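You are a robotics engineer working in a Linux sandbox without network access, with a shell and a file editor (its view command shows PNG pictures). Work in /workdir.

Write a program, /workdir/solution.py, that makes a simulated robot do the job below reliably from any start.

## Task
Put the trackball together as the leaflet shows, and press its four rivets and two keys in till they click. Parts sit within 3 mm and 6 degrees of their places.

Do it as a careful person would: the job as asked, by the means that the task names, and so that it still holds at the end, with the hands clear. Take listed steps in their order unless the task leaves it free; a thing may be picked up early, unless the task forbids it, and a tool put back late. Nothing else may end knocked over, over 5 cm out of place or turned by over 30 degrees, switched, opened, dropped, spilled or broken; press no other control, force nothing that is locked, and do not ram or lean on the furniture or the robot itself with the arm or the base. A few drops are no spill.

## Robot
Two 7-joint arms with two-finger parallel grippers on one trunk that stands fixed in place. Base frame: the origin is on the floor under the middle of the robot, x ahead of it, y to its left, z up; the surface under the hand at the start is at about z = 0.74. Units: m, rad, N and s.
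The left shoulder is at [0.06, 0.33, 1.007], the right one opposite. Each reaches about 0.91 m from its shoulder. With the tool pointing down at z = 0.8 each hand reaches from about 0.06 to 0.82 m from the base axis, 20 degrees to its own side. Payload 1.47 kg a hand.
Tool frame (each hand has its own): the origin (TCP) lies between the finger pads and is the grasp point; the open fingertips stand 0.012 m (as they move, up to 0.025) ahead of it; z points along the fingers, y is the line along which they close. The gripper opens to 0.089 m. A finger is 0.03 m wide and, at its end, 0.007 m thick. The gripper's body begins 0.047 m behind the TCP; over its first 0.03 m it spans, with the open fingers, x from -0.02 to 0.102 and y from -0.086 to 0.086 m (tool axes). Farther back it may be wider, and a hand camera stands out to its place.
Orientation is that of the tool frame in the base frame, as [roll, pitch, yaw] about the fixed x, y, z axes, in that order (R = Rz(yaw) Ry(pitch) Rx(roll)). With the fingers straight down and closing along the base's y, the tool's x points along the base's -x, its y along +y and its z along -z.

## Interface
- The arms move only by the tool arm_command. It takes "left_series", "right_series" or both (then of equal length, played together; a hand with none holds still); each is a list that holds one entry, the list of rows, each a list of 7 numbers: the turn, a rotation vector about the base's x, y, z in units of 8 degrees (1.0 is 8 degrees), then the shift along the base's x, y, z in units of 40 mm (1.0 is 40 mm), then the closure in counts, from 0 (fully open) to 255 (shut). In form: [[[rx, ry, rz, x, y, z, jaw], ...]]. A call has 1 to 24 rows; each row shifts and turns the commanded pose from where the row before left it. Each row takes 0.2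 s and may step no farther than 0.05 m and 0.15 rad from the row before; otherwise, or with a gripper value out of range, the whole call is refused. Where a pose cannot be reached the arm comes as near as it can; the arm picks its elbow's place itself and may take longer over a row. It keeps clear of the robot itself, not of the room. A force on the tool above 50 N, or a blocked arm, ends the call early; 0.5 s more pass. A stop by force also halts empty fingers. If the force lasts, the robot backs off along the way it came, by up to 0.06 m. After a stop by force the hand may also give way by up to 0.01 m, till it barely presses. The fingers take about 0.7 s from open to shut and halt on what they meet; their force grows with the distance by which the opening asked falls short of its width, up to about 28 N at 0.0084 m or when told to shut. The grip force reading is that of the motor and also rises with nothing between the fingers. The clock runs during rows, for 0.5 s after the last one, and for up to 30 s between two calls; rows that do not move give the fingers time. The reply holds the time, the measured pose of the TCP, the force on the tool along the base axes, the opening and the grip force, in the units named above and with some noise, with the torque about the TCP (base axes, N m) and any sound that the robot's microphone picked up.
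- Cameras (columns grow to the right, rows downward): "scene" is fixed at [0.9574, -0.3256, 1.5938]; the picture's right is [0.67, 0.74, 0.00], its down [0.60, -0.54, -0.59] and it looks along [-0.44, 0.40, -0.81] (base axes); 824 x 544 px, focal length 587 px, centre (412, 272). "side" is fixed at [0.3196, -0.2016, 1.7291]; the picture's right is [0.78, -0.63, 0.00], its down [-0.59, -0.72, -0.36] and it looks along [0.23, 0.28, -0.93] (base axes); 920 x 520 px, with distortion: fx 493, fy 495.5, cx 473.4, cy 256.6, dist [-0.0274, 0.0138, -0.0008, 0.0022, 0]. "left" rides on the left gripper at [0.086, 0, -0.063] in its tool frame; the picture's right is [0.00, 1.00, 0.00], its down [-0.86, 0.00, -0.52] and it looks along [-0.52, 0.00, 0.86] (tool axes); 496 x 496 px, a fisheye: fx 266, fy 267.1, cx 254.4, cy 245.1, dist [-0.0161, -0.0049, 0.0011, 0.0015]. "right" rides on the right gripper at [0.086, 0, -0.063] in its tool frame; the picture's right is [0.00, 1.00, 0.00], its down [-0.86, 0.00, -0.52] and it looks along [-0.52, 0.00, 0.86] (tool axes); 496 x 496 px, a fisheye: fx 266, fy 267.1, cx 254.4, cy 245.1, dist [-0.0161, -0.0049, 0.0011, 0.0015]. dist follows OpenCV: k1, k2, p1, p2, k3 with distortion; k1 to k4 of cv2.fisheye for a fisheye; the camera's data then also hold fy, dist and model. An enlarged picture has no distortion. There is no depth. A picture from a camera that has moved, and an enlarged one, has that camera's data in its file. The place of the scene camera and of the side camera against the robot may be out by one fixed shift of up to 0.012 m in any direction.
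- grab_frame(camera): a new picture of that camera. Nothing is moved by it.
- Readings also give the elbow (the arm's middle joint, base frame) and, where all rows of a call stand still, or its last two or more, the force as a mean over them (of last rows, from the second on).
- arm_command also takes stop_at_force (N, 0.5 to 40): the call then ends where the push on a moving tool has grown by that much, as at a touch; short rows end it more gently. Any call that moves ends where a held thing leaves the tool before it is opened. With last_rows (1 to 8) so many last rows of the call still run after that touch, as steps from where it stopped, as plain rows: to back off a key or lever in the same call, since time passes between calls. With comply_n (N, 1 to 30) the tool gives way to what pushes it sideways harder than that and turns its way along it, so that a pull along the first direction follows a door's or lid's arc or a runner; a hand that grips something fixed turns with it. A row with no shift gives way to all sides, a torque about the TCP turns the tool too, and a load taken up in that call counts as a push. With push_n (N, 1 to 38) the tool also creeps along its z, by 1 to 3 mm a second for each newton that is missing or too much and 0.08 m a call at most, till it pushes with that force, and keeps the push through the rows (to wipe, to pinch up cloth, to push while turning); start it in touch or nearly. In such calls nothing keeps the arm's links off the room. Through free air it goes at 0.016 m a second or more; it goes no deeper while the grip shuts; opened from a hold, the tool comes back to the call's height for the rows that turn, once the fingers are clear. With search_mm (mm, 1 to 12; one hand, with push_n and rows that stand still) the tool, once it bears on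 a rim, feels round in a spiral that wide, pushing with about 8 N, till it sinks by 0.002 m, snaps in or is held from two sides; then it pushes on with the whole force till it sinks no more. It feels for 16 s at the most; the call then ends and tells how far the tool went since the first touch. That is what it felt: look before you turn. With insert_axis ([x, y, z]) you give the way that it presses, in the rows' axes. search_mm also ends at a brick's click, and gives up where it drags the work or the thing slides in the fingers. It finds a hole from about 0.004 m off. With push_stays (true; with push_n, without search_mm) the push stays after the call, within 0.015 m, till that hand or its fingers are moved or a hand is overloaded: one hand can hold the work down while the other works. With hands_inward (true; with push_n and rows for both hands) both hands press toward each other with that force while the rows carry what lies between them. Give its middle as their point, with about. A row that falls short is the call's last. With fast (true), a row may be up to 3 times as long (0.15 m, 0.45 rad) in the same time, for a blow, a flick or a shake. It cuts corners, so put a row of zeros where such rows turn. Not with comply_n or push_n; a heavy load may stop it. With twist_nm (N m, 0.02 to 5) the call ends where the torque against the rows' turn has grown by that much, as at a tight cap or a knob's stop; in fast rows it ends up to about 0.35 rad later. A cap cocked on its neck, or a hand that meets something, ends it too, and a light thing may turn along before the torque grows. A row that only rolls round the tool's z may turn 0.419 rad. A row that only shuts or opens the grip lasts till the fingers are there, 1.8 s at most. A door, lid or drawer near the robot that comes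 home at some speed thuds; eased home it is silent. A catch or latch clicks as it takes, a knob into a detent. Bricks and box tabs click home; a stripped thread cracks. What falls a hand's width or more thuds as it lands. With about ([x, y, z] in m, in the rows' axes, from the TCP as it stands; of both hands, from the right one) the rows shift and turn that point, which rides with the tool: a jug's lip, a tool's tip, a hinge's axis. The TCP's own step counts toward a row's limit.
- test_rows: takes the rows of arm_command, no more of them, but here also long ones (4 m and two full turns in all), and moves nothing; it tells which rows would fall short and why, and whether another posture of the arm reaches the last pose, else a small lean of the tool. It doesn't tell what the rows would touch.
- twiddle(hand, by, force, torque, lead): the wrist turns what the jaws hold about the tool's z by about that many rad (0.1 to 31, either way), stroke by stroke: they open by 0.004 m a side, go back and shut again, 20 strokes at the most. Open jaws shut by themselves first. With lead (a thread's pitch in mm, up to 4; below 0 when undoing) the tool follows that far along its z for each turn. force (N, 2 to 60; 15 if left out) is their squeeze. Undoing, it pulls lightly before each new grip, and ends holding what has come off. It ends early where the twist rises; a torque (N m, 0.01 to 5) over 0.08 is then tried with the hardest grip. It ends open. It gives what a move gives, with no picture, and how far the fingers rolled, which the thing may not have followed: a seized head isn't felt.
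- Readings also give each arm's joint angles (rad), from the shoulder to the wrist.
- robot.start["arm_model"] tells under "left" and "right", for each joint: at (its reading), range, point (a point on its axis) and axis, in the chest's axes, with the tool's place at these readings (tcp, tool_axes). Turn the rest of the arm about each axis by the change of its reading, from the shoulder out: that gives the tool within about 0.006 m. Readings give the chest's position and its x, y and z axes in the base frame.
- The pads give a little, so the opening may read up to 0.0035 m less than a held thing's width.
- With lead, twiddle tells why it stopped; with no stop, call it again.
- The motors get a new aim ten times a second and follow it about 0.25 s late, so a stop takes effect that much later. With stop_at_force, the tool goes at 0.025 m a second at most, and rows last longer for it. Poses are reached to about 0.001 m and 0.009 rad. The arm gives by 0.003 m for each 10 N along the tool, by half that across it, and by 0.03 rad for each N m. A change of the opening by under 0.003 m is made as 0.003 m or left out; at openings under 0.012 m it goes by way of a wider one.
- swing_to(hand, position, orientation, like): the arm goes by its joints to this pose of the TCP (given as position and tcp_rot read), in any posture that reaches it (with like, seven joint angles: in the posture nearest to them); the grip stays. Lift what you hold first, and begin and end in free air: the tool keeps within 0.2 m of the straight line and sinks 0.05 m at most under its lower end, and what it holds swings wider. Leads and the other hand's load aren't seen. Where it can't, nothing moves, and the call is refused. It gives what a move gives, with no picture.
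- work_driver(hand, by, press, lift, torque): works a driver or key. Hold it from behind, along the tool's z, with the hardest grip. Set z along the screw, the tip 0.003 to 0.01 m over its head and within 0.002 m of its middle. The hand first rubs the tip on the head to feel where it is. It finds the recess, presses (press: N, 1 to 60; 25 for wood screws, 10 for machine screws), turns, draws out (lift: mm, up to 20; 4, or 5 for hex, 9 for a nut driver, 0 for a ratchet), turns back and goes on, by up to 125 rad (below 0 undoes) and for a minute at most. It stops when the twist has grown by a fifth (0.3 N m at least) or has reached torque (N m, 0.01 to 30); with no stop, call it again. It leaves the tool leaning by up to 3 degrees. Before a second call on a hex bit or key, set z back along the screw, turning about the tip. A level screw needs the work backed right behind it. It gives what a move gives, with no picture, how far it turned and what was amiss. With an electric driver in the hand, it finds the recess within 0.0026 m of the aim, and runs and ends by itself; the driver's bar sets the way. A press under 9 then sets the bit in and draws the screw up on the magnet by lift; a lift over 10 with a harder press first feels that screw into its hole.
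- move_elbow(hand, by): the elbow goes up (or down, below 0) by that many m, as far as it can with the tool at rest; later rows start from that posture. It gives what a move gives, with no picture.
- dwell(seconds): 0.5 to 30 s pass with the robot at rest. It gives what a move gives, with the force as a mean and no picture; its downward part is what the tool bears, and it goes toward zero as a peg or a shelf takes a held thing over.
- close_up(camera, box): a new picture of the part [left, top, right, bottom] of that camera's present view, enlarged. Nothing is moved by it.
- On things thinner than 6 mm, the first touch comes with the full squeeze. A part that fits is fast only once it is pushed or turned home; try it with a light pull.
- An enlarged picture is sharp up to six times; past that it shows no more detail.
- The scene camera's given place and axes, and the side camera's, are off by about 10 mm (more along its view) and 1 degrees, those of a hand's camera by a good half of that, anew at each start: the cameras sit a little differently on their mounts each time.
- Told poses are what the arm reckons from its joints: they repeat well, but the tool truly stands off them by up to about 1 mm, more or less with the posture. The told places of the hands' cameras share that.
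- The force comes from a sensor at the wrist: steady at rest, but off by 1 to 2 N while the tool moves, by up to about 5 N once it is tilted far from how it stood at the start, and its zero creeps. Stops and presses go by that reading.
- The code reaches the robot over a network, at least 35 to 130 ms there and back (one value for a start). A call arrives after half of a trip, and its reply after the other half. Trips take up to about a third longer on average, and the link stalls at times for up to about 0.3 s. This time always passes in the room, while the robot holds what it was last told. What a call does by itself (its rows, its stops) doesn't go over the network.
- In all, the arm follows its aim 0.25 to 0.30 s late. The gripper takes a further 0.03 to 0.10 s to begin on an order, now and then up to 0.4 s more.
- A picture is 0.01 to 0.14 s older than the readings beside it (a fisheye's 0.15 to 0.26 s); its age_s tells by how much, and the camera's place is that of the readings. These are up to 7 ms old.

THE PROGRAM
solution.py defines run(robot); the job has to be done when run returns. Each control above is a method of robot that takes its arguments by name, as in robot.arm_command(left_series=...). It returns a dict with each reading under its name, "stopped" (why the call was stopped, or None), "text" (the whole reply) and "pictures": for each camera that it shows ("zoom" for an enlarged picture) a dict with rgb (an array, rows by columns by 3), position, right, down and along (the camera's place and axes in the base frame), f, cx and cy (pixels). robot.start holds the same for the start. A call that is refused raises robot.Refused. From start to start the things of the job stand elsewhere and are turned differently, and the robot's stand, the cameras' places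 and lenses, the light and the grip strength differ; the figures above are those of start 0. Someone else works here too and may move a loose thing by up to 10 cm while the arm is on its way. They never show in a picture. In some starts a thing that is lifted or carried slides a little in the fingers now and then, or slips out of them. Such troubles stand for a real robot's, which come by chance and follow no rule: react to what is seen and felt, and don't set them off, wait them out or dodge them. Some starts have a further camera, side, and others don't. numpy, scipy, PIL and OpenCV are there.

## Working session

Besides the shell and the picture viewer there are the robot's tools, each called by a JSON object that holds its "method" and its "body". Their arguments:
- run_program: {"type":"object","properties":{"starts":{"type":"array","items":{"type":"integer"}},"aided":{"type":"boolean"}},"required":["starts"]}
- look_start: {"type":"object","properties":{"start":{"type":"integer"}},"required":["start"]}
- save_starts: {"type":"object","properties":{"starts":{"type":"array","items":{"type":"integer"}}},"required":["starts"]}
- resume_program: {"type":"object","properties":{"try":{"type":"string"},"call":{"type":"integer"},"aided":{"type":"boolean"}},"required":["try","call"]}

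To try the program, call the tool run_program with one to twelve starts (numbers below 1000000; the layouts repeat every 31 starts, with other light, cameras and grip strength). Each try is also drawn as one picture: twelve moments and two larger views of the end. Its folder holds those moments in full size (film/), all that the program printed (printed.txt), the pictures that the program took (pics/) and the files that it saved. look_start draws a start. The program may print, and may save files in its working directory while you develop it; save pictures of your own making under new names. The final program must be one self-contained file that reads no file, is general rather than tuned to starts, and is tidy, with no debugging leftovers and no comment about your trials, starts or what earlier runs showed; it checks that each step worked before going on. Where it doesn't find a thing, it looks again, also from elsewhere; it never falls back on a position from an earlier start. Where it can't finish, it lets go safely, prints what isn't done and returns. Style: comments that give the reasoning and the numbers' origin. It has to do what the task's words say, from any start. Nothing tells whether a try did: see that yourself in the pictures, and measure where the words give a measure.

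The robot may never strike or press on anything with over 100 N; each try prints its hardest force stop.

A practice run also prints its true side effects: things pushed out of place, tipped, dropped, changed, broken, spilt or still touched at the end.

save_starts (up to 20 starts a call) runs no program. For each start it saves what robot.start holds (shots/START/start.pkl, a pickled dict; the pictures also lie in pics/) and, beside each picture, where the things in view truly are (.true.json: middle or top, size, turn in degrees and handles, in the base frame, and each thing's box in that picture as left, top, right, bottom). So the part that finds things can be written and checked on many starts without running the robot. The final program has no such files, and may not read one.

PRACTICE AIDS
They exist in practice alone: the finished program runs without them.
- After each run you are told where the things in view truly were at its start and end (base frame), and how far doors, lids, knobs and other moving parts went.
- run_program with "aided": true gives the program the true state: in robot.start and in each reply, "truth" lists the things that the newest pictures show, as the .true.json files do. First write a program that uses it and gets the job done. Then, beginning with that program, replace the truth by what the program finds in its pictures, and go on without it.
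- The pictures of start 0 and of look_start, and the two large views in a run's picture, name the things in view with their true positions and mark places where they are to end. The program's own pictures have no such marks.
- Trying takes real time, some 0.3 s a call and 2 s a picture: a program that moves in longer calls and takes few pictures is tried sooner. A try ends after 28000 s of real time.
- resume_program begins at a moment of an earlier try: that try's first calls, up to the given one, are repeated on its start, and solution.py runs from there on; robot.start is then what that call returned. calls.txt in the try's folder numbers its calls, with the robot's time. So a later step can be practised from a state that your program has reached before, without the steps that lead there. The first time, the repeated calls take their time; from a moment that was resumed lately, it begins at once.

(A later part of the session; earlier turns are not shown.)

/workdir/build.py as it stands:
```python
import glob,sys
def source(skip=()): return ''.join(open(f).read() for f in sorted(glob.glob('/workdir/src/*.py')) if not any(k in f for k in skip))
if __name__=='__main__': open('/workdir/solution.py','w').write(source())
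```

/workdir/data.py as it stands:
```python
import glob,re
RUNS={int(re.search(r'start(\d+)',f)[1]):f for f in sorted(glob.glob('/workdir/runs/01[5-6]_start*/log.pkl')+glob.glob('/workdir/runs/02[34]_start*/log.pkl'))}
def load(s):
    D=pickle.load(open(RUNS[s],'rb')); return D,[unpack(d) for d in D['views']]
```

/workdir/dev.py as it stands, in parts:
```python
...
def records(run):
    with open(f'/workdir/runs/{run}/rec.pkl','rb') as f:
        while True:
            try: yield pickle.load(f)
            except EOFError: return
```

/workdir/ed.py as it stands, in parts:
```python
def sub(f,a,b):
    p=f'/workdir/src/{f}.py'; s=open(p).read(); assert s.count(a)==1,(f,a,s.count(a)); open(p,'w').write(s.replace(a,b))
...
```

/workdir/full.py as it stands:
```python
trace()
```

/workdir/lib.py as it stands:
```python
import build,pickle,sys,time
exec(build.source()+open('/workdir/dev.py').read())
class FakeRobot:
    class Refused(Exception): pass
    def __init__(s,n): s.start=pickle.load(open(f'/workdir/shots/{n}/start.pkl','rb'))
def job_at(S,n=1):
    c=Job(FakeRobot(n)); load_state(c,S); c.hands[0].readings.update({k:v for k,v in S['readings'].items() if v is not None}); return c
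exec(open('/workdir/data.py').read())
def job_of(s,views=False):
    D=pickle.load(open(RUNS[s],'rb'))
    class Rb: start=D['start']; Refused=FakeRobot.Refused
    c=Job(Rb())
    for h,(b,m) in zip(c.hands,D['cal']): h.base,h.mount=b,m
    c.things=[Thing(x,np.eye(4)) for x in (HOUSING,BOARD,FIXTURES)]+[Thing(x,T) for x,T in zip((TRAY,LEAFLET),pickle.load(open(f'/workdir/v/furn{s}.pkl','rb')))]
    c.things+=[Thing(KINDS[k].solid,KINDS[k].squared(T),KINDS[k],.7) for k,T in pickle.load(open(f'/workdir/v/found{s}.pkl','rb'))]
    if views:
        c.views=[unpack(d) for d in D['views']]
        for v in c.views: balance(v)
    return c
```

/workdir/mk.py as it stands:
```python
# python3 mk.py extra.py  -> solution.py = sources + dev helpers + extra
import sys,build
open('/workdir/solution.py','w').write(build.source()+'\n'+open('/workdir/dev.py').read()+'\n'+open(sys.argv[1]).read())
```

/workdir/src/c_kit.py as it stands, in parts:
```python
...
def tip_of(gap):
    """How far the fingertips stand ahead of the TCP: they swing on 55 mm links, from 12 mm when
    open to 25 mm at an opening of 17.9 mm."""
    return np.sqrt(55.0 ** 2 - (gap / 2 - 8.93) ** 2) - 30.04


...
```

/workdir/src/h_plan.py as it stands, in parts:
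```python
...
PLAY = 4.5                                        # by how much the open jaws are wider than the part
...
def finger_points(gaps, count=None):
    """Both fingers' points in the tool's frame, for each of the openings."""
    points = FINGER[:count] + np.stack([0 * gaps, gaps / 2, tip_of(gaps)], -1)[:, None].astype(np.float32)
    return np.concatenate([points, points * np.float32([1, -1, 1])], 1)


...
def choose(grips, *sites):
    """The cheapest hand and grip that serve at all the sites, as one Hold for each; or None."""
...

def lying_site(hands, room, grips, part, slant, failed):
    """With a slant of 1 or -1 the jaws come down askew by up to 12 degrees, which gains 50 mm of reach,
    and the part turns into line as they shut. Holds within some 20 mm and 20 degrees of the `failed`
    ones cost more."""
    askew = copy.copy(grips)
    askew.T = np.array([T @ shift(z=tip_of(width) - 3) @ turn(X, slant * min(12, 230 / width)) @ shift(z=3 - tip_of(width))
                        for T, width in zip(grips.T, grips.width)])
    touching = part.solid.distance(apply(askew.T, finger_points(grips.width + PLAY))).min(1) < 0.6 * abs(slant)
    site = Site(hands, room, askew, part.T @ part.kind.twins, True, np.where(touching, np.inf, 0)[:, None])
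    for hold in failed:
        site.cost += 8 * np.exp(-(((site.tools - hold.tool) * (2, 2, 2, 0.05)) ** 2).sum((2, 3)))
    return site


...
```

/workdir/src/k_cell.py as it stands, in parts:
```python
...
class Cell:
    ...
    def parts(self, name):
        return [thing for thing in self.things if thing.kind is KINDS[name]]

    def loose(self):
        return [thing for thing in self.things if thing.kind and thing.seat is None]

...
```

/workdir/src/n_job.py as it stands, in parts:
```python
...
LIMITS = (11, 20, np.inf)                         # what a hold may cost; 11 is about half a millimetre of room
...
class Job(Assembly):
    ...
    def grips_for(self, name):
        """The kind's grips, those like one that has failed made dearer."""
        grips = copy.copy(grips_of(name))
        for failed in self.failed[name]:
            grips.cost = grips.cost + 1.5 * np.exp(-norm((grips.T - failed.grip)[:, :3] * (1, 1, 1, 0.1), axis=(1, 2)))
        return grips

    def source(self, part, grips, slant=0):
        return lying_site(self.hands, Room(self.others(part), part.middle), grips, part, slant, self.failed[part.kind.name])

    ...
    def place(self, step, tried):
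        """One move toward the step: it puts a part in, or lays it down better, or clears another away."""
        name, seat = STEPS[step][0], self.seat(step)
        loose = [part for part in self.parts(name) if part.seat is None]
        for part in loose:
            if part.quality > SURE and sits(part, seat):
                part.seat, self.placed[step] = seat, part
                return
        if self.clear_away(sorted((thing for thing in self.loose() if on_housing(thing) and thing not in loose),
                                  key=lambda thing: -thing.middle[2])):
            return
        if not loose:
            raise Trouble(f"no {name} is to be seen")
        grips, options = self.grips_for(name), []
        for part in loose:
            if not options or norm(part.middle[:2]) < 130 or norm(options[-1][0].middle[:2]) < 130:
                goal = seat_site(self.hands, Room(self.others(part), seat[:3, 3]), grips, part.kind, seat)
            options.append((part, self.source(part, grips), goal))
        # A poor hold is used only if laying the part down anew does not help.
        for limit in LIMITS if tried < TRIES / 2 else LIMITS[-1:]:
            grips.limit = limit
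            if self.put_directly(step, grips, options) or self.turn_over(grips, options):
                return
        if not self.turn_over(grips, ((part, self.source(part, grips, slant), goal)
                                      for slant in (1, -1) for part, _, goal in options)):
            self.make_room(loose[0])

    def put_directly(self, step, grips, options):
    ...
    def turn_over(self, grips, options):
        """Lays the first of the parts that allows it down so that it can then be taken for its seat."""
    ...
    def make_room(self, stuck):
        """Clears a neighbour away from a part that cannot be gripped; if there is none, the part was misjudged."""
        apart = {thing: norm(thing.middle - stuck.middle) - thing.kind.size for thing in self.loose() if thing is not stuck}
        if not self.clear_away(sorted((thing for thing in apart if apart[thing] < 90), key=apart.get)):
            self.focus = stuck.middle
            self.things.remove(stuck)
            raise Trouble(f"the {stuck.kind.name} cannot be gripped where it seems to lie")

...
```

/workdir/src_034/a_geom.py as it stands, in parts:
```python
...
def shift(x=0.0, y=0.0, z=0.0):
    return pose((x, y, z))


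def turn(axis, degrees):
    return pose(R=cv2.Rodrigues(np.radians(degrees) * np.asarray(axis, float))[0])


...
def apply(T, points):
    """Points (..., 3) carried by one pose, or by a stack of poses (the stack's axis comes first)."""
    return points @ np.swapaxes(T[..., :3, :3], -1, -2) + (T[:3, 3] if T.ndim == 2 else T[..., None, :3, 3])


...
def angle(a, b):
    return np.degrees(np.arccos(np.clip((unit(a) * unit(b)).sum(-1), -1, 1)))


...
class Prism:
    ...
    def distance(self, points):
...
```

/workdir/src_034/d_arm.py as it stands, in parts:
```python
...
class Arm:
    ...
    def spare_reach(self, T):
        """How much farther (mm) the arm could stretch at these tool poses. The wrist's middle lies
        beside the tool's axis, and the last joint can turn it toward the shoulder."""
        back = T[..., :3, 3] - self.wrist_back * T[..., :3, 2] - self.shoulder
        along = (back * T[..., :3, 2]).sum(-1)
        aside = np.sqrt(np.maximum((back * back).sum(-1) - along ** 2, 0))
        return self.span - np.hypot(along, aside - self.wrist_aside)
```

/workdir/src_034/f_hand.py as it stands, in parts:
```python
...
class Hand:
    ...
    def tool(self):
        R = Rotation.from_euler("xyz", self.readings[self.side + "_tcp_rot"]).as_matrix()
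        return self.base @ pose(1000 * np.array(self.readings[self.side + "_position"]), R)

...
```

```bash
cd /workdir && cat ed.py; cat /tmp/s1.txt; cat > /tmp/e.py <<'E'
from ed import *
sub('h_plan','''    """With a slant of 1 or -1 the jaws come down askew by up to 12 degrees, which gains 50 mm of reach,
    and the part turns into line as they shut. Holds within some 20 mm and 20 degrees of the `failed`
    ones cost more."""
    askew = copy.copy(grips)
    askew.T = np.array([T @ shift(z=tip_of(width) - 3) @ turn(X, slant * min(12, 230 / width)) @ shift(z=3 - tip_of(width))
                        for T, width in zip(grips.T, grips.width)])
    touching = part.solid.distance(apply(askew.T, finger_points(grips.width + PLAY))).min(1) < 0.6 * abs(slant)
''','''    """The holds on a loose part, with the tool off each grip by the slant. Holds within some 20 mm and
    20 degrees of the `failed` ones cost more."""
    askew, (roll, pitch) = copy.copy(grips), slant
    askew.T = np.array([T @ shift(z=tip_of(width) - 3) @ turn(X, roll * min(12, 230 / width)) @ turn(Y, pitch)
                        @ shift(z=3 - tip_of(width)) for T, width in zip(grips.T, grips.width)])
    touching = part.solid.distance(apply(askew.T, finger_points(grips.width + PLAY))).min(1) < 0.6 * any(slant)
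''')
sub('h_plan','''def lying_site(''','''# For a part at the end of the arms' reach. With a roll of 1 or -1 the jaws come down askew by up to 12 degrees, which
# gains 50 mm, and the part turns into line as they shut. The pitches (degrees) fill in between the grips' own steps.
SLANTS = list(itertools.product((0, 1, -1), (0, 5, -5)))


def lying_site(''')
sub('n_job','def source(self, part, grips, slant=0):','def source(self, part, grips, slant=SLANTS[0]):')
sub('n_job','''        if not self.turn_over(grips, ((part, self.source(part, grips, slant), goal)
                                      for slant in (1, -1) for part, _, goal in options)):
            self.make_room(loose[0])
''','''        for limit in LIMITS[1:]:
            grips.limit = limit
            if self.turn_over(grips, ((part, self.source(part, grips, slant), goal) for slant in SLANTS[1:] for part, _, goal in options)):
                return
        self.make_room(loose[0])
''')
E
python3 /tmp/e.py 2>&1 || PYTHONPATH=. python3 /tmp/e.py
cat > t54.py <<'E'
from lib import *
R=list(records('034_start60'))
for r in R:
    if r['tag']=='step' and r['step']==2:
        c=job_at(r['state']); p=c.parts('idler')[0]; g=c.grips_for('idler'); out=[]; t0=time.process_time()
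        for slant in SLANTS:
            s=c.source(p,g,slant); n=np.isfinite(s.cost).sum(); hs=choose(g,s); out.append((hs and (hs[0].hand.side[0],hs[0].width,round(hs[0].cost,1),round(hs[0].hand.spare_reach(hs[0].tool)),round(angle(hs[0].tool[:3,2],-Z)))))
        print(p.middle,p.T[:3,0],[o and ' '.join(map(str,o)) for o in out],time.process_time()-t0)
E
python3 t54.py
```

```text
def sub(f,a,b):
    p=f'/workdir/src/{f}.py'; s=open(p).read(); assert s.count(a)==1,(f,a,s.count(a)); open(p,'w').write(s.replace(a,b))
def cut(f,a,b,new):
    p=f'/workdir/src/{f}.py'; s=open(p).read(); i=s.index(a); j=s.index(b,i) if b else len(s); open(p,'w').write(s[:i]+new+s[j:])
[130.71  36.23   3.61] [-0.65  0.67  0.35] [None, None, None, 'l 16.0 12.4 16 41', 'l 16.0 8.6 14 43', None, None, None, None] 2.566817929
[130.71  36.23   3.61] [-0.65  0.67  0.35] [None, None, None, 'l 16.0 12.4 16 41', 'l 16.0 8.6 14 43', None, None, None, None] 2.37111802
[136.27  29.82  -1.87] [ 0.06 -1.    0.02] [None, None, 'r 34.2 6.3 9 40', None, None, 'r 34.2 5.2 12 40', None, None, None] 2.5936368290000003
[136.05  29.77  -1.84] [ 0.06 -1.    0.01] [None, None, 'r 34.2 6.3 8 40', None, None, 'r 34.2 5.1 12 40', None, None, None] 2.5988701689999996
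[136.03  29.66  -1.76] [-0.06  1.   -0.01] [None, None, 'r 34.2 6.0 10 40', None, None, 'r 34.2 5.0 13 41', None, None, None] 2.7679167590000002
[136.18  29.61  -2.03] [ 0.05 -1.    0.  ] [None, None, 'r 34.2 6.2 8 40', 'r 34.2 33.7 25 45', None, 'r 34.2 5.0 15 40', None, None, None] 2.716729990000001
[-145.    -60.      7.93] [-0. -1.  0.] ['r 34.2 1.6 174 0', 'r 34.2 1.7 201 10', 'r 34.2 1.7 201 10', 'r 34.2 1.8 185 7', 'r 34.2 1.9 190 12', 'r 34.2 1.9 214 12', 'r 34.2 1.8 185 7', 'r 34.2 1.9 214 12', 'r 34.2 1.9 190 12'] 4.723496358000002
```

```bash
cd /workdir && sleep 200; cat /tmp/s1.txt
```

```text
29 OK 19 103s enc:l41/16(3)>30(4) enc:l26/26(9)>45(8) idl:l16/40(10)>REST idl:r34/0(2)>15(3) sen:l22/44(3)>45(4) sen:l22/31(2)>30(3) swi:r12/1(2)>0(2) swi:l12/15(2)>15(3) bal:r57/0(3)>15(4) cov:r48/0(3)>REST cov:r30/20(3)>20(3) riv:r14/62(5)>10(4) riv:r14/51(5)>20(5) riv:l14/19(8)>REST riv:r14/63(6)>10(5) riv:r14/1(3)>REST riv:r14/53(5)>20(7) key:r28/1(2)>0(4) key:r28/1(2)>0(4) 
```

```bash
cd /workdir && sleep 60; cat /tmp/s1.txt; rm -rf src_035; cp -r src src_035; python3 mk.py full.py && python3 -c "import ast;ast.parse(open('solution.py').read())" && wc -l solution.py
```

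```text
29 OK 19 103s enc:l41/16(3)>30(4) enc:l26/26(9)>45(8) idl:l16/40(10)>REST idl:r34/0(2)>15(3) sen:l22/44(3)>45(4) sen:l22/31(2)>30(3) swi:r12/1(2)>0(2) swi:l12/15(2)>15(3) bal:r57/0(3)>15(4) cov:r48/0(3)>REST cov:r30/20(3)>20(3) riv:r14/62(5)>10(4) riv:r14/51(5)>20(5) riv:l14/19(8)>REST riv:r14/63(6)>10(5) riv:r14/1(3)>REST riv:r14/53(5)>20(7) key:r28/1(2)>0(4) key:r28/1(2)>0(4) 
2233 solution.py
```

```bash
cd /workdir && sleep 45; cat /tmp/s1.txt; pgrep -af sim2
```

```text
29 OK 19 103s enc:l41/16(3)>30(4) enc:l26/26(9)>45(8) idl:l16/40(10)>REST idl:r34/0(2)>15(3) sen:l22/44(3)>45(4) sen:l22/31(2)>30(3) swi:r12/1(2)>0(2) swi:l12/15(2)>15(3) bal:r57/0(3)>15(4) cov:r48/0(3)>REST cov:r30/20(3)>20(3) riv:r14/62(5)>10(4) riv:r14/51(5)>20(5) riv:l14/19(8)>REST riv:r14/63(6)>10(5) riv:r14/1(3)>REST riv:r14/53(5)>20(7) key:r28/1(2)>0(4) key:r28/1(2)>0(4) 
30 OK 21 314s enc:l41/7(2)>15(3) enc:l41/7(2)>0(3) idl:l16/0(5)>REST idl:r34/0(2)>15(2) sen:r22/15(4)>15(3) sen:l22/15(2)>15(2) swi:l20/29(7)>REST swi:r20/60(5)>REST swi:l12/0(2)>0(2) swi:l16/30(9)>REST swi:l20/60(5)>REST swi:l12/0(2)>0(2) bal:l57/15(4)>15(4) cov:r30/20(3)>20(3) riv:r14/62(5)>10(4) riv:r14/59(6)>30(6) riv:r14/50(6)>40(9) riv:r14/1(4)>REST riv:l14/63(6)>10(4) key:r28/1(2)>0(4) key:r28/1(2)>0(4) 
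Counter({'swing': 236, ('empty', 1): 193, ('load', 1): 39, ('play', np.float64(9.0)): 34, ('play', np.float64(7.5)): 3, ('play', np.float64(6.0)): 2, ('empty', 2): 1, ('play', np.float64(4.5)): 1, ('load', 2): 1})
carry top [150. 156. 166. 180. 398.] out [-130. -145. -154. -194. -201.]
ball 
cover 
switch [2.1 2.1 2.1 2.2 2.7]
encoder [2.5 2.5 2.6 3.9 8.3]
sensor [2.2 2.2 2.7 2.7 4.2]
rivet [3.6 5.1 5.5 6.7 9.2]
idler 
key [4.1 4.1 4.1 4.2 4.4]
```

{"method": "run_program", "body": {"starts": [66,67,68,69,70,71,72,73,89,91,92,93]}}

```text
start 66: the program ran to its end; ended at 2221 s after 1559 calls; force stops 0; side effects: tb rivet0 on the floor; picture: runs/035_start66/film.png
truly, at the start (base frame, m): encoder roller middle [0.605, 0.323, 0.751], turned 114.0 degrees; encoder roller middle [0.654, 0.233, 0.76], turned 80.0 degrees; idler roller middle [0.632, 0.064, 0.76], turned 128.0 degrees; optical sensor middle [0.474, 0.094, 0.747], turned -130.0 degrees; optical sensor middle [0.768, 0.11, 0.766], turned -88.0 degrees; click switch middle [0.804, 0.144, 0.755], turned 143.0 degrees; click switch middle [0.821, 0.204, 0.75], turned 9.0 degrees; yellow ball middle [0.542, -0.092, 0.779], turned 88.0 degrees; trackball cover middle [0.695, -0.25, 0.766], turned -171.0 degrees; push rivet middle [0.594, -0.39, 0.751], turned -86.0 degrees; push rivet middle [0.541, -0.177, 0.757], turned -63.0 degrees; push rivet middle [0.567, -0.265, 0.757], turned -91.0 degrees; push rivet middle [0.702, -0.368, 0.757], turned -46.0 degrees; click key middle [0.535, -0.23, 0.76], turned -90.0 degrees; click key middle [0.647, -0.4, 0.753], turned -38.0 degrees; trackball kit board middle [0.645, -0.06, 0.752], turned -90.0 degrees
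truly, at the end (base frame, m): encoder roller middle [0.707, -0.067, 0.774], turned -91.0 degrees; encoder roller middle [0.675, -0.034, 0.774], turned -179.0 degrees; idler roller middle [0.657, -0.085, 0.774], turned 135.0 degrees; optical sensor middle [0.656, -0.019, 0.773], turned 0.0 degrees; optical sensor middle [0.723, -0.087, 0.773], turned -90.0 degrees; click switch middle [0.619, -0.03, 0.78], turned -90.0 degrees; click switch middle [0.619, -0.089, 0.78], turned -89.0 degrees; yellow ball middle [0.678, -0.064, 0.792], turned 43.0 degrees; trackball cover middle [0.67, -0.06, 0.79], turned -90.0 degrees; push rivet middle [0.313, 0.059, 0.006], turned 34.0 degrees; push rivet middle [0.609, 0.003, 0.805], turned 146.0 degrees; push rivet middle [0.609, -0.123, 0.805], turned -146.0 degrees; push rivet middle [0.731, -0.123, 0.805], turned -79.0 degrees; click key middle [0.535, -0.23, 0.76], turned -90.0 degrees; click key middle [0.646, -0.401, 0.75], turned -38.0 degrees
Step 1, put in the encoder: the left arm did not get there (stopped (left hand): the held thing left the tool;
Step 10, put in the rivet: the right arm did not get there (stopped (right hand): the held thing left the tool
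Step 13, put in the rivet: no rivet is to be seen.
Step 13, put in the rivet: the rivet is not where it was.
Step 13, put in the rivet: no rivet is to be seen.
Step 13, put in the rivet: the rivet is not where it was.
Step 13, put in the rivet: no rivet is to be seen.
Step 13, put in the rivet: no rivet is to be seen.
Step 13, put in the rivet: no rivet is to be seen.
Step 13, put in the rivet: the rivet cannot be gripped where it seems to lie.
Step 13, put in the rivet: the rivet is not where it was.
Step 13, put in the rivet: the rivet is not where it was.
Step 13, put in the rivet: no rivet is to be seen.
Step 13, put in the rivet: the rivet cannot be gripped where it seems to lie.
Not done: put in the rivet (step 13); press the rivet (step 10); press the rivet (step 11); press the rivet (s

start 67: the program ran to its end; ended at 1409 s after 790 calls; force stops 0; side effects: none; picture: runs/035_start67/film.png
truly, at the start (base frame, m): encoder roller middle [0.604, 0.141, 0.76], turned 108.0 degrees; encoder roller middle [0.542, 0.187, 0.755], turned 7.0 degrees; idler roller middle [0.571, 0.302, 0.758], turned -79.0 degrees; optical sensor middle [0.602, 0.027, 0.766], turned -33.0 degrees; optical sensor middle [0.858, 0.286, 0.756], turned 59.0 degrees; click switch middle [0.607, 0.218, 0.76], turned 170.0 degrees; click switch middle [0.835, 0.202, 0.76], turned 9.0 degrees; yellow ball middle [0.721, 0.317, 0.779], turned -67.0 degrees; trackball cover middle [0.75, -0.165, 0.766], turned -90.0 degrees; push rivet middle [0.589, -0.109, 0.757], turned -8.0 degrees; push rivet middle [0.64, -0.071, 0.757], turned -152.0 degrees; push rivet middle [0.606, -0.189, 0.757], turned -54.0 degrees; push rivet middle [0.604, -0.051, 0.757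], turned 178.0 degrees; click key middle [0.742, -0.301, 0.753], turned 14.0 degrees; click key middle [0.586, -0.304, 0.753], turned 17.0 degrees; trackball kit board middle [0.695, 0.04, 0.752], turned -90.0 degrees
truly, at the end (base frame, m): encoder roller middle [0.758, 0.033, 0.774], turned -90.0 degrees; encoder roller middle [0.724, 0.065, 0.774], turned -180.0 degrees; idler roller middle [0.707, 0.015, 0.774], turned -45.0 degrees; optical sensor middle [0.773, 0.013, 0.773], turned -89.0 degrees; optical sensor middle [0.705, 0.081, 0.773], turned 0.0 degrees; click switch middle [0.67, 0.01, 0.78], turned 90.0 degrees; click switch middle [0.669, 0.07, 0.78], turned 90.0 degrees; yellow ball middle [0.728, 0.036, 0.792], turned 64.0 degrees; trackball cover middle [0.721, 0.04, 0.79], turned -90.0 degrees; push rivet middle [0.659, 0.103, 0.804], turned 147.0 degrees; push rivet middle [0.781, -0.023, 0.804], turned -125.0 degrees; push rivet middle [0.659, -0.023, 0.804], turned -146.0 degrees; push rivet middle [0.781, 0.103, 0.804], turned 160.0 degrees; click key middle [0.67, 0.07, 0.805], turned 90.0 degrees; click key middle [0.67, 0.01, 0.805], turned 90.0 degrees
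Step 3, put in the idler: the idler is not rightly in the fingers.
Step 7, put in the switch: the left arm did not get there (stopped (left hand): the held thing left the tool; 
The trackball is together, and its rivets and keys have clicked.

start 68: the program ran to its end; ended at 172 s after 206 calls; force stops 0; side effects: none; picture: runs/035_start68/film.png
truly, at the start (base frame, m): encoder roller middle [0.901, 0.2, 0.751], turned 80.0 degrees; encoder roller middle [0.564, 0.447, 0.751], turned 69.0 degrees; idler roller middle [0.556, -0.005, 0.758], turned -73.0 degrees; optical sensor middle [0.616, 0.186, 0.766], turned 52.0 degrees; optical sensor middle [0.559, 0.241, 0.766], turned -20.0 degrees; click switch middle [0.825, 0.262, 0.76], turned -9.0 degrees; click switch middle [0.58, 0.042, 0.76], turned 109.0 degrees; yellow ball middle [0.694, 0.197, 0.779], turned 164.0 degrees; trackball cover middle [0.768, -0.206, 0.766], turned 103.0 degrees; push rivet middle [0.64, -0.099, 0.761], turned -90.0 degrees; push rivet middle [0.623, -0.271, 0.757], turned -100.0 degrees; push rivet middle [0.621, -0.064, 0.757], turned -83.0 degrees; push rivet middle [0.583, -0.304, 0.746], turned -95.0 degrees; click key middle [0.599, -0.193, 0.76], turned -158.0 degrees; click key middle [0.643, -0.314, 0.75], turned -15.0 degrees; trackball housing middle [0.72, 0.04, 0.777], turned -90.0 degrees
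truly, at the end (base frame, m): encoder roller middle [0.901, 0.2, 0.751], turned 80.0 degrees; encoder roller middle [0.564, 0.447, 0.751], turned 69.0 degrees; idler roller middle [0.556, -0.005, 0.758], turned -73.0 degrees; optical sensor middle [0.616, 0.186, 0.766], turned 52.0 degrees; optical sensor middle [0.559, 0.241, 0.766], turned -20.0 degrees; click switch middle [0.825, 0.262, 0.76], turned -9.0 degrees; click switch middle [0.58, 0.042, 0.76], turned 109.0 degrees; yellow ball middle [0.694, 0.197, 0.779], turned 164.0 degrees; trackball cover middle [0.768, -0.206, 0.766], turned 103.0 degrees; push rivet middle [0.64, -0.099, 0.761], turned -90.0 degrees; push rivet middle [0.623, -0.271, 0.757], turned -100.0 degrees; push rivet middle [0.621, -0.064, 0.757], turned -83.0 degrees; push rivet middle [0.583, -0.304, 0.746], turned -95.0 degrees; click key middle [0.599, -0.193, 0.76], turned -158.0 degrees; click key middle [0.643, -0.314, 0.75], turned -15.0 degrees
Looking over the table: the right camera could not be calibrated.
Looking over the table: the right camera could not be calibrated.
Looking over the table: the right camera could not be calibrated.
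Not done: put in the encoder (step 1); put in the encoder (step 2); put in the idler (step 3); put in the sens

start 69: the program ran to its end; ended at 1069 s after 629 calls; force stops 0; side effects: none; picture: runs/035_start69/film.png
truly, at the start (base frame, m): encoder roller middle [0.562, 0.105, 0.76], turned 35.0 degrees; encoder roller middle [0.647, 0.194, 0.76], turned -118.0 degrees; idler roller middle [0.56, 0.28, 0.748], turned 178.0 degrees; optical sensor middle [0.557, 0.051, 0.766], turned -104.0 degrees; optical sensor middle [0.671, 0.043, 0.766], turned 160.0 degrees; click switch middle [0.651, 0.097, 0.76], turned 55.0 degrees; click switch middle [0.548, 0.198, 0.76], turned 69.0 degrees; yellow ball middle [0.827, 0.227, 0.769], turned -81.0 degrees; trackball cover middle [0.7, -0.265, 0.766], turned -90.0 degrees; push rivet middle [0.57, -0.42, 0.746], turned -174.0 degrees; push rivet middle [0.506, -0.406, 0.747], turned 41.0 degrees; push rivet middle [0.621, -0.424, 0.745], turned -148.0 degrees; push rivet middle [0.537, -0.181, 0.757], turned -27.0 degrees; click key middle [0.546, -0.301, 0.76], turned 60.0 degrees; click key middle [0.64, -0.378, 0.76], turned 55.0 degrees; trackball kit board middle [0.645, -0.06, 0.752], turned -90.0 degrees
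truly, at the end (base frame, m): encoder roller middle [0.708, -0.067, 0.774], turned -90.0 degrees; encoder roller middle [0.675, -0.034, 0.774], turned -179.0 degrees; idler roller middle [0.657, -0.084, 0.774], turned 135.0 degrees; optical sensor middle [0.723, -0.086, 0.773], turned -90.0 degrees; optical sensor middle [0.655, -0.019, 0.773], turned -1.0 degrees; click switch middle [0.619, -0.03, 0.78], turned 90.0 degrees; click switch middle [0.619, -0.089, 0.78], turned -90.0 degrees; yellow ball middle [0.678, -0.064, 0.792], turned 96.0 degrees; trackball cover middle [0.671, -0.06, 0.79], turned -90.0 degrees; push rivet middle [0.731, -0.123, 0.804], turned -158.0 degrees; push rivet middle [0.609, 0.003, 0.804], turned 63.0 degrees; push rivet middle [0.731, 0.003, 0.804], turned -136.0 degrees; push rivet middle [0.609, -0.123, 0.804], turned -107.0 degrees; click key middle [0.62, -0.09, 0.805], turned 90.0 degrees; click key middle [0.62, -0.03, 0.805], turned 90.0 degrees
The trackball is together, and its rivets and keys have clicked.

start 70: the program ran to its end; ended at 1271 s after 694 calls; force stops 0; side effects: none; picture: runs/035_start70/film.png
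truly, at the start (base frame, m): encoder roller middle [0.603, 0.204, 0.76], turned -87.0 degrees; encoder roller middle [0.698, 0.042, 0.755], turned -169.0 degrees; idler roller middle [0.459, 0.337, 0.748], turned -73.0 degrees; optical sensor middle [0.72, 0.213, 0.747], turned -73.0 degrees; optical sensor middle [0.721, 0.255, 0.756], turned -130.0 degrees; click switch middle [0.411, 0.269, 0.76], turned -2.0 degrees; click switch middle [0.437, 0.143, 0.76], turned -34.0 degrees; yellow ball middle [0.396, -0.098, 0.779], turned 21.0 degrees; trackball cover middle [0.617, -0.2, 0.766], turned -29.0 degrees; push rivet middle [0.49, -0.149, 0.761], turned -90.0 degrees; push rivet middle [0.461, -0.222, 0.757], turned 50.0 degrees; push rivet middle [0.499, -0.342, 0.746], turned -70.0 degrees; push rivet middle [0.46, -0.104, 0.757], turned 6.0 degrees; click key middle [0.439, -0.28, 0.76], turned 3.0 degrees; click key middle [0.468, -0.368, 0.75], turned 109.0 degrees; trackball housing middle [0.57, -0.01, 0.777], turned -90.0 degrees
truly, at the end (base frame, m): encoder roller middle [0.608, -0.018, 0.774], turned -90.0 degrees; encoder roller middle [0.575, 0.015, 0.774], turned -179.0 degrees; idler roller middle [0.557, -0.035, 0.774], turned 135.0 degrees; optical sensor middle [0.555, 0.031, 0.773], turned 0.0 degrees; optical sensor middle [0.623, -0.037, 0.773], turned -90.0 degrees; click switch middle [0.52, -0.04, 0.78], turned -90.0 degrees; click switch middle [0.52, 0.02, 0.78], turned -90.0 degrees; yellow ball middle [0.578, -0.014, 0.792], turned 96.0 degrees; trackball cover middle [0.571, -0.01, 0.79], turned -90.0 degrees; push rivet middle [0.509, -0.073, 0.804], turned -81.0 degrees; push rivet middle [0.631, 0.053, 0.804], turned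 49.0 degrees; push rivet middle [0.631, -0.073, 0.804], turned -142.0 degrees; push rivet middle [0.509, 0.053, 0.804], turned 140.0 degrees; click key middle [0.52, -0.04, 0.805], turned 89.0 degrees; click key middle [0.52, 0.02, 0.805], turned -90.0 degrees
Step 15, put in the key: the key is not where it was.
The trackball is together, and its rivets and keys have clicked.

start 71: the program ran to its end; ended at 1463 s after 807 calls; force stops 0; side effects: none; picture: runs/035_start71/film.png
truly, at the start (base frame, m): encoder roller middle [0.599, 0.431, 0.75], turned 46.0 degrees; encoder roller middle [0.658, 0.272, 0.76], turned -164.0 degrees; idler roller middle [0.504, 0.165, 0.748], turned 97.0 degrees; optical sensor middle [0.745, 0.275, 0.766], turned 86.0 degrees; optical sensor middle [0.824, 0.174, 0.766], turned 53.0 degrees; click switch middle [0.825, 0.348, 0.76], turned -79.0 degrees; click switch middle [0.595, 0.276, 0.76], turned -7.0 degrees; yellow ball middle [0.519, 0.022, 0.769], turned -6.0 degrees; trackball cover middle [0.777, -0.111, 0.766], turned 91.0 degrees; push rivet middle [0.594, -0.2, 0.757], turned -172.0 degrees; push rivet middle [0.601, -0.148, 0.757], turned -41.0 degrees; push rivet middle [0.722, -0.248, 0.745], turned -42.0 degrees; push rivet middle [0.674, -0.254, 0.745], turned -87.0 degrees; click key middle [0.585, -0.08, 0.76], turned -90.0 degrees; click key middle [0.603, -0.006, 0.76], turned -158.0 degrees; trackball housing middle [0.72, 0.09, 0.777], turned -90.0 degrees
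truly, at the end (base frame, m): encoder roller middle [0.725, 0.116, 0.774], turned -179.0 degrees; encoder roller middle [0.758, 0.083, 0.774], turned -90.0 degrees; idler roller middle [0.708, 0.065, 0.774], turned -45.0 degrees; optical sensor middle [0.773, 0.063, 0.773], turned -90.0 degrees; optical sensor middle [0.706, 0.131, 0.773], turned 1.0 degrees; click switch middle [0.669, 0.12, 0.78], turned -90.0 degrees; click switch middle [0.67, 0.06, 0.78], turned -90.0 degrees; yellow ball middle [0.728, 0.086, 0.792], turned -154.0 degrees; trackball cover middle [0.721, 0.09, 0.79], turned -90.0 degrees; push rivet middle [0.781, 0.153, 0.804], turned -138.0 degrees; push rivet middle [0.659, 0.153, 0.804], turned 169.0 degrees; push rivet middle [0.781, 0.027, 0.804], turned -174.0 degrees; push rivet middle [0.659, 0.027, 0.804], turned -145.0 degrees; click key middle [0.67, 0.12, 0.805], turned -90.0 degrees; click key middle [0.67, 0.06, 0.805], turned 90.0 degrees
Step 7, put in the switch: the left arm did not get there (stopped (left hand): the held thing left the tool; 
Step 7, put in the switch: the switch is not rightly in the fingers.
Step 9, put in the cover: the cover is not where it was.
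Step 9, put in the cover: the right arm did not get there (stopped (right hand): the held thing left the tool;
Step 11, put in the rivet: the rivet is not rightly in the fingers.
The trackball is together, and its rivets and keys have clicked.

start 72: the program ran to its end; ended at 1599 s after 864 calls; force stops 0; side effects: none; picture: runs/035_start72/film.png
truly, at the start (base frame, m): encoder roller middle [0.549, 0.264, 0.756], turned 104.0 degrees; encoder roller middle [0.486, -0.008, 0.756], turned 173.0 degrees; idler roller middle [0.614, 0.277, 0.748], turned 152.0 degrees; optical sensor middle [0.54, 0.169, 0.766], turned 60.0 degrees; optical sensor middle [0.738, 0.101, 0.766], turned -13.0 degrees; click switch middle [0.803, 0.088, 0.75], turned -89.0 degrees; click switch middle [0.468, 0.057, 0.75], turned 105.0 degrees; yellow ball middle [0.547, -0.092, 0.779], turned -100.0 degrees; trackball cover middle [0.7, -0.265, 0.766], turned -90.0 degrees; push rivet middle [0.588, -0.421, 0.745], turned 110.0 degrees; push rivet middle [0.583, -0.166, 0.757], turned 10.0 degrees; push rivet middle [0.665, -0.386, 0.75], turned -89.0 degrees; push rivet middle [0.54, -0.397, 0.746], turned 19.0 degrees; click key middle [0.554, -0.208, 0.76], turned -7.0 degrees; click key middle [0.541, -0.265, 0.76], turned -18.0 degrees; trackball kit board middle [0.645, -0.06, 0.752], turned -90.0 degrees
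truly, at the end (base frame, m): encoder roller middle [0.675, -0.034, 0.774], turned -180.0 degrees; encoder roller middle [0.708, -0.068, 0.774], turned -91.0 degrees; idler roller middle [0.658, -0.085, 0.774], turned 135.0 degrees; optical sensor middle [0.724, -0.086, 0.773], turned -90.0 degrees; optical sensor middle [0.655, -0.019, 0.773], turned 0.0 degrees; click switch middle [0.62, -0.03, 0.78], turned -90.0 degrees; click switch middle [0.619, -0.09, 0.78], turned 90.0 degrees; yellow ball middle [0.678, -0.064, 0.792], turned -160.0 degrees; trackball cover middle [0.671, -0.059, 0.79], turned -90.0 degrees; push rivet middle [0.609, 0.003, 0.804], turned 169.0 degrees; push rivet middle [0.731, -0.123, 0.804], turned -79.0 degrees; push rivet middle [0.731, 0.003, 0.804], turned -49.0 degrees; push rivet middle [0.609, -0.123, 0.804], turned -169.0 degrees; click key middle [0.62, -0.029, 0.805], turned 90.0 degrees; click key middle [0.62, -0.089, 0.805], turned 90.0 degrees
Step 12, put in the rivet: the hand met something on its way down.
Step 13, put in the rivet: the hand met something on its way down.
Step 13, put in the rivet: the rivet is not rightly in the fingers.
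Step 13, put in the rivet: the rivet is not rightly in the fingers.
Step 15, put in the key: the key would not go in as it was held.
The trackball is together, and its rivets and keys have clicked.

start 73: the program ran to its end; ended at 2126 s after 1394 calls; force stops 0; side effects: none; picture: runs/035_start73/film.png
truly, at the start (base frame, m): encoder roller middle [0.808, 0.219, 0.751], turned -16.0 degrees; encoder roller middle [0.519, 0.27, 0.755], turned -42.0 degrees; idler roller middle [0.612, 0.213, 0.758], turned 94.0 degrees; optical sensor middle [0.477, 0.063, 0.766], turned 2.0 degrees; optical sensor middle [0.465, 0.126, 0.766], turned -85.0 degrees; click switch middle [0.582, 0.25, 0.76], turned 112.0 degrees; click switch middle [0.756, 0.263, 0.75], turned -52.0 degrees; yellow ball middle [0.56, 0.132, 0.779], turned 3.0 degrees; trackball cover middle [0.65, -0.265, 0.766], turned -90.0 degrees; push rivet middle [0.532, -0.176, 0.757], turned -92.0 degrees; push rivet middle [0.693, -0.168, 0.757], turned -112.0 degrees; push rivet middle [0.48, -0.381, 0.757], turned -26.0 degrees; push rivet middle [0.493, -0.147, 0.757], turned -98.0 degrees; click key middle [0.591, -0.388, 0.757], turned -37.0 degrees; click key middle [0.478, -0.212, 0.76], turned 36.0 degrees; trackball housing middle [0.62, -0.06, 0.777], turned -90.0 degrees
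truly, at the end (base frame, m): encoder roller middle [0.625, -0.034, 0.774], turned -180.0 degrees; encoder roller middle [0.657, -0.068, 0.774], turned -91.0 degrees; idler roller middle [0.607, -0.085, 0.774], turned -45.0 degrees; optical sensor middle [0.673, -0.087, 0.773], turned -90.0 degrees; optical sensor middle [0.605, -0.018, 0.773], turned 0.0 degrees; click switch middle [0.569, -0.09, 0.78], turned 90.0 degrees; click switch middle [0.569, -0.03, 0.78], turned -90.0 degrees; yellow ball middle [0.628, -0.064, 0.792], turned 108.0 degrees; trackball cover middle [0.62, -0.061, 0.79], turned -90.0 degrees; push rivet middle [0.153, -0.061, 0.057], turned -43.0 degrees; push rivet middle [0.681, -0.123, 0.805], turned -86.0 degrees; push rivet middle [0.559, -0.123, 0.805], turned -124.0 degrees; push rivet middle [0.559, 0.003, 0.805], turned 142.0 degrees; click key middle [0.591, -0.388, 0.757], turned -37.0 degrees; click key middle [0.478, -0.212, 0.76], turned 36.0 degrees
Step 11, put in the rivet: the right arm did not get there (stopped (right hand): the held thing left the tool
Step 13, put in the rivet: the left arm did not get there (stopped (left hand): the held thing left the tool; 
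Step 13, put in the rivet: the rivet is not where it was.
Step 13, put in the rivet: the rivet is not where it was.
Step 13, put in the rivet: no rivet is to be seen.
Step 13, put in the rivet: the rivet is not where it was.
Step 13, put in the rivet: the rivet is not where it was.
Step 13, put in the rivet: the rivet is not where it was.
Step 13, put in the rivet: the rivet is not where it was.
Step 13, put in the rivet: the rivet is not where it was.
Step 13, put in the rivet: the rivet is not where it was.
Step 13, put in the rivet: the rivet is not where it was.
Step 13, put in the rivet: the rivet is not where it was.
Not done: put in the rivet (step 13); press the rivet (step 10); press the rivet (step 11); press the rivet (s

start 89: the program ran to its end; ended at 1474 s after 833 calls; force stops 0; side effects: none; picture: runs/035_start89/film.png
truly, at the start (base frame, m): encoder roller middle [0.674, 0.375, 0.755], turned -78.0 degrees; encoder roller middle [0.541, 0.277, 0.756], turned -160.0 degrees; idler roller middle [0.539, 0.22, 0.753], turned -112.0 degrees; optical sensor middle [0.699, 0.19, 0.766], turned 179.0 degrees; optical sensor middle [0.761, 0.183, 0.757], turned 1.0 degrees; click switch middle [0.598, 0.127, 0.76], turned -118.0 degrees; click switch middle [0.565, 0.166, 0.76], turned -119.0 degrees; yellow ball middle [0.575, 0.353, 0.779], turned 93.0 degrees; trackball cover middle [0.74, -0.142, 0.766], turned 96.0 degrees; push rivet middle [0.598, -0.047, 0.757], turned 80.0 degrees; push rivet middle [0.711, -0.263, 0.757], turned 52.0 degrees; push rivet middle [0.654, -0.304, 0.745], turned 167.0 degrees; push rivet middle [0.621, -0.098, 0.757], turned 177.0 degrees; click key middle [0.585, -0.13, 0.76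], turned -90.0 degrees; click key middle [0.61, -0.294, 0.75], turned -176.0 degrees
truly, at the end (base frame, m): encoder roller middle [0.724, 0.066, 0.774], turned -180.0 degrees; encoder roller middle [0.758, 0.033, 0.774], turned -91.0 degrees; idler roller middle [0.707, 0.016, 0.774], turned 135.0 degrees; optical sensor middle [0.773, 0.013, 0.773], turned -90.0 degrees; optical sensor middle [0.705, 0.082, 0.773], turned 1.0 degrees; click switch middle [0.669, 0.071, 0.78], turned 90.0 degrees; click switch middle [0.67, 0.01, 0.78], turned 90.0 degrees; yellow ball middle [0.728, 0.036, 0.792], turned -87.0 degrees; trackball cover middle [0.721, 0.04, 0.79], turned -90.0 degrees; push rivet middle [0.659, -0.023, 0.804], turned -124.0 degrees; push rivet middle [0.781, -0.023, 0.804], turned -136.0 degrees; push rivet middle [0.659, 0.103, 0.804], turned -123.0 degrees; push rivet middle [0.781, 0.103, 0.804], turned 122.0 degrees; click key middle [0.67, 0.01, 0.805], turned -90.0 degrees; click key middle [0.669, 0.07, 0.805], turned -90.0 degrees
Step 6, put in the switch: the switch is not rightly in the fingers.
Step 12, put in the rivet: the rivet is not rightly in the fingers.
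Step 13, put in the rivet: the hand was stopped on its way down.
Step 13, put in the rivet: the rivet is not rightly in the fingers.
Step 15, put in the key: the key is not where it was.
The trackball is together, and its rivets and keys have clicked.

start 91: the program ran to its end; ended at 482 s after 278 calls; force stops 0; side effects: none; picture: runs/035_start91/film.png
truly, at the start (base frame, m): encoder roller middle [0.849, 0.119, 0.755], turned -151.0 degrees; encoder roller middle [0.775, 0.25, 0.76], turned -16.0 degrees; idler roller middle [0.851, -0.024, 0.753], turned -46.0 degrees; optical sensor middle [0.601, 0.278, 0.756], turned 176.0 degrees; optical sensor middle [0.755, 0.201, 0.766], turned 136.0 degrees; click switch middle [0.633, 0.169, 0.76], turned 20.0 degrees; click switch middle [0.613, 0.078, 0.76], turned 61.0 degrees; yellow ball middle [0.591, -0.027, 0.779], turned 51.0 degrees; trackball cover middle [0.741, -0.299, 0.766], turned 92.0 degrees; push rivet middle [0.586, -0.401, 0.746], turned 9.0 degrees; push rivet middle [0.608, -0.188, 0.757], turned 105.0 degrees; push rivet middle [0.673, -0.174, 0.757], turned 5.0 degrees; push rivet middle [0.659, -0.406, 0.745], turned 116.0 degrees; click key middle [0.585, -0.23, 0.76], turned -90.0 degrees; click key middle [0.689, -0.418, 0.75], turned 55.0 degrees
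truly, at the end (base frame, m): encoder roller middle [0.725, -0.034, 0.774], turned 180.0 degrees; encoder roller middle [0.757, -0.068, 0.774], turned -90.0 degrees; idler roller middle [0.887, -0.017, 0.748], turned -86.0 degrees; optical sensor middle [0.601, 0.278, 0.756], turned 176.0 degrees; optical sensor middle [0.755, 0.201, 0.766], turned 136.0 degrees; click switch middle [0.633, 0.169, 0.76], turned 20.0 degrees; click switch middle [0.613, 0.078, 0.76], turned 61.0 degrees; yellow ball middle [0.591, -0.027, 0.779], turned 51.0 degrees; trackball cover middle [0.741, -0.299, 0.766], turned 92.0 degrees; push rivet middle [0.586, -0.401, 0.746], turned 9.0 degrees; push rivet middle [0.608, -0.188, 0.757], turned 105.0 degrees; push rivet middle [0.673, -0.174, 0.757], turned 5.0 degrees; push rivet middle [0.659, -0.406, 0.745], turned 116.0 degrees; click key middle [0.585, -0.23, 0.76], turned -90.0 degrees; click key middle [0.689, -0.418, 0.75], turned 55.0 degrees
Step 3, put in the idler: the idler is not rightly in the fingers.
Step 3, put in the idler: the idler cannot be gripped where it seems to lie.
Step 3, put in the idler: the idler cannot be gripped where it seems to lie.
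Step 3, put in the idler: the idler cannot be gripped where it seems to lie.
Step 3, put in the idler: the idler cannot be gripped where it seems to lie.
Step 3, put in the idler: the idler cannot be gripped where it seems to lie.
Step 3, put in the idler: the idler cannot be gripped where it seems to lie.
Step 3, put in the idler: the idler cannot be gripped where it seems to lie.
Step 3, put in the idler: the idler cannot be gripped where it seems to lie.
Step 3, put in the idler: the idler cannot be gripped where it seems to lie.
Step 3, put in the idler: the idler cannot be gripped where it seems to lie.
Step 3, put in the idler: the idler cannot be gripped where it seems to lie.
Not done: put in the idler (step 3); put in the sensor (step 4); put in the sensor (step 5); put in the switch

start 92: the program ran to its end; ended at 1419 s after 721 calls; force stops 0; side effects: none; picture: runs/035_start92/film.png
truly, at the start (base frame, m): encoder roller middle [0.621, 0.271, 0.76], turned -79.0 degrees; encoder roller middle [0.485, 0.341, 0.751], turned -117.0 degrees; idler roller middle [0.723, 0.099, 0.758], turned -170.0 degrees; optical sensor middle [0.718, -0.044, 0.766], turned 13.0 degrees; optical sensor middle [0.743, 0.136, 0.766], turned 6.0 degrees; click switch middle [0.689, 0.32, 0.746], turned 180.0 degrees; click switch middle [0.765, 0.039, 0.746], turned -29.0 degrees; yellow ball middle [0.766, 0.267, 0.769], turned 160.0 degrees; trackball cover middle [0.665, -0.251, 0.766], turned -174.0 degrees; push rivet middle [0.548, -0.364, 0.746], turned 37.0 degrees; push rivet middle [0.503, -0.322, 0.757], turned -65.0 degrees; push rivet middle [0.676, -0.118, 0.757], turned -10.0 degrees; push rivet middle [0.705, -0.148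, 0.757], turned -67.0 degrees; click key middle [0.48, -0.214, 0.76], turned -87.0 degrees; click key middle [0.503, -0.109, 0.76], turned -31.0 degrees; trackball kit board middle [0.595, -0.01, 0.752], turned -90.0 degrees
truly, at the end (base frame, m): encoder roller middle [0.658, -0.018, 0.774], turned -90.0 degrees; encoder roller middle [0.625, 0.016, 0.774], turned -180.0 degrees; idler roller middle [0.608, -0.035, 0.774], turned -45.0 degrees; optical sensor middle [0.673, -0.036, 0.773], turned -89.0 degrees; optical sensor middle [0.606, 0.031, 0.773], turned 0.0 degrees; click switch middle [0.569, -0.039, 0.78], turned -90.0 degrees; click switch middle [0.569, 0.02, 0.78], turned -90.0 degrees; yellow ball middle [0.628, -0.014, 0.792], turned -113.0 degrees; trackball cover middle [0.621, -0.01, 0.79], turned -90.0 degrees; push rivet middle [0.559, -0.073, 0.804], turned -142.0 degrees; push rivet middle [0.681, -0.073, 0.804], turned -61.0 degrees; push rivet middle [0.559, 0.053, 0.804], turned 141.0 degrees; push rivet middle [0.681, 0.053, 0.804], turned 100.0 degrees; click key middle [0.57, -0.04, 0.805], turned -90.0 degrees; click key middle [0.57, 0.02, 0.805], turned 90.0 degrees
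The trackball is together, and its rivets and keys have clicked.

start 93: the program ran to its end; ended at 1230 s after 739 calls; force stops 0; side effects: none; picture: runs/035_start93/film.png
truly, at the start (base frame, m): encoder roller middle [0.609, 0.23, 0.76], turned 129.0 degrees; encoder roller middle [0.496, 0.08, 0.76], turned 46.0 degrees; idler roller middle [0.402, 0.176, 0.748], turned -35.0 degrees; optical sensor middle [0.552, 0.308, 0.766], turned 116.0 degrees; optical sensor middle [0.488, 0.296, 0.766], turned -100.0 degrees; click switch middle [0.408, -0.046, 0.75], turned 105.0 degrees; click switch middle [0.765, 0.273, 0.75], turned -31.0 degrees; yellow ball middle [0.628, 0.115, 0.779], turned 12.0 degrees; trackball cover middle [0.639, -0.18, 0.766], turned 6.0 degrees; push rivet middle [0.505, -0.12, 0.757], turned -86.0 degrees; push rivet middle [0.504, -0.278, 0.757], turned -119.0 degrees; push rivet middle [0.517, -0.325, 0.757], turned -52.0 degrees; push rivet middle [0.483, -0.363, 0.745], turned -111.0 degrees; click key middle [0.602, -0.338, 0.757], turned -139.0 degrees; click key middle [0.528, -0.365, 0.75], turned 11.0 degrees; trackball housing middle [0.62, -0.01, 0.777], turned -90.0 degrees
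truly, at the end (base frame, m): encoder roller middle [0.625, 0.016, 0.774], turned -179.0 degrees; encoder roller middle [0.658, -0.017, 0.774], turned -90.0 degrees; idler roller middle [0.607, -0.034, 0.774], turned 135.0 degrees; optical sensor middle [0.605, 0.031, 0.773], turned 1.0 degrees; optical sensor middle [0.673, -0.036, 0.773], turned -90.0 degrees; click switch middle [0.569, -0.039, 0.78], turned 89.0 degrees; click switch middle [0.569, 0.02, 0.78], turned -90.0 degrees; yellow ball middle [0.628, -0.014, 0.792], turned 118.0 degrees; trackball cover middle [0.621, -0.01, 0.79], turned -90.0 degrees; push rivet middle [0.681, -0.073, 0.804], turned -81.0 degrees; push rivet middle [0.681, 0.053, 0.804], turned 102.0 degrees; push rivet middle [0.559, 0.053, 0.804], turned 162.0 degrees; push rivet middle [0.559, -0.073, 0.804], turned -145.0 degrees; click key middle [0.57, 0.02, 0.805], turned -90.0 degrees; click key middle [0.57, -0.04, 0.805], turned 90.0 degrees
Step 6, put in the switch: the switch is not rightly in the fingers.
The trackball is together, and its rivets and keys have clicked.
```

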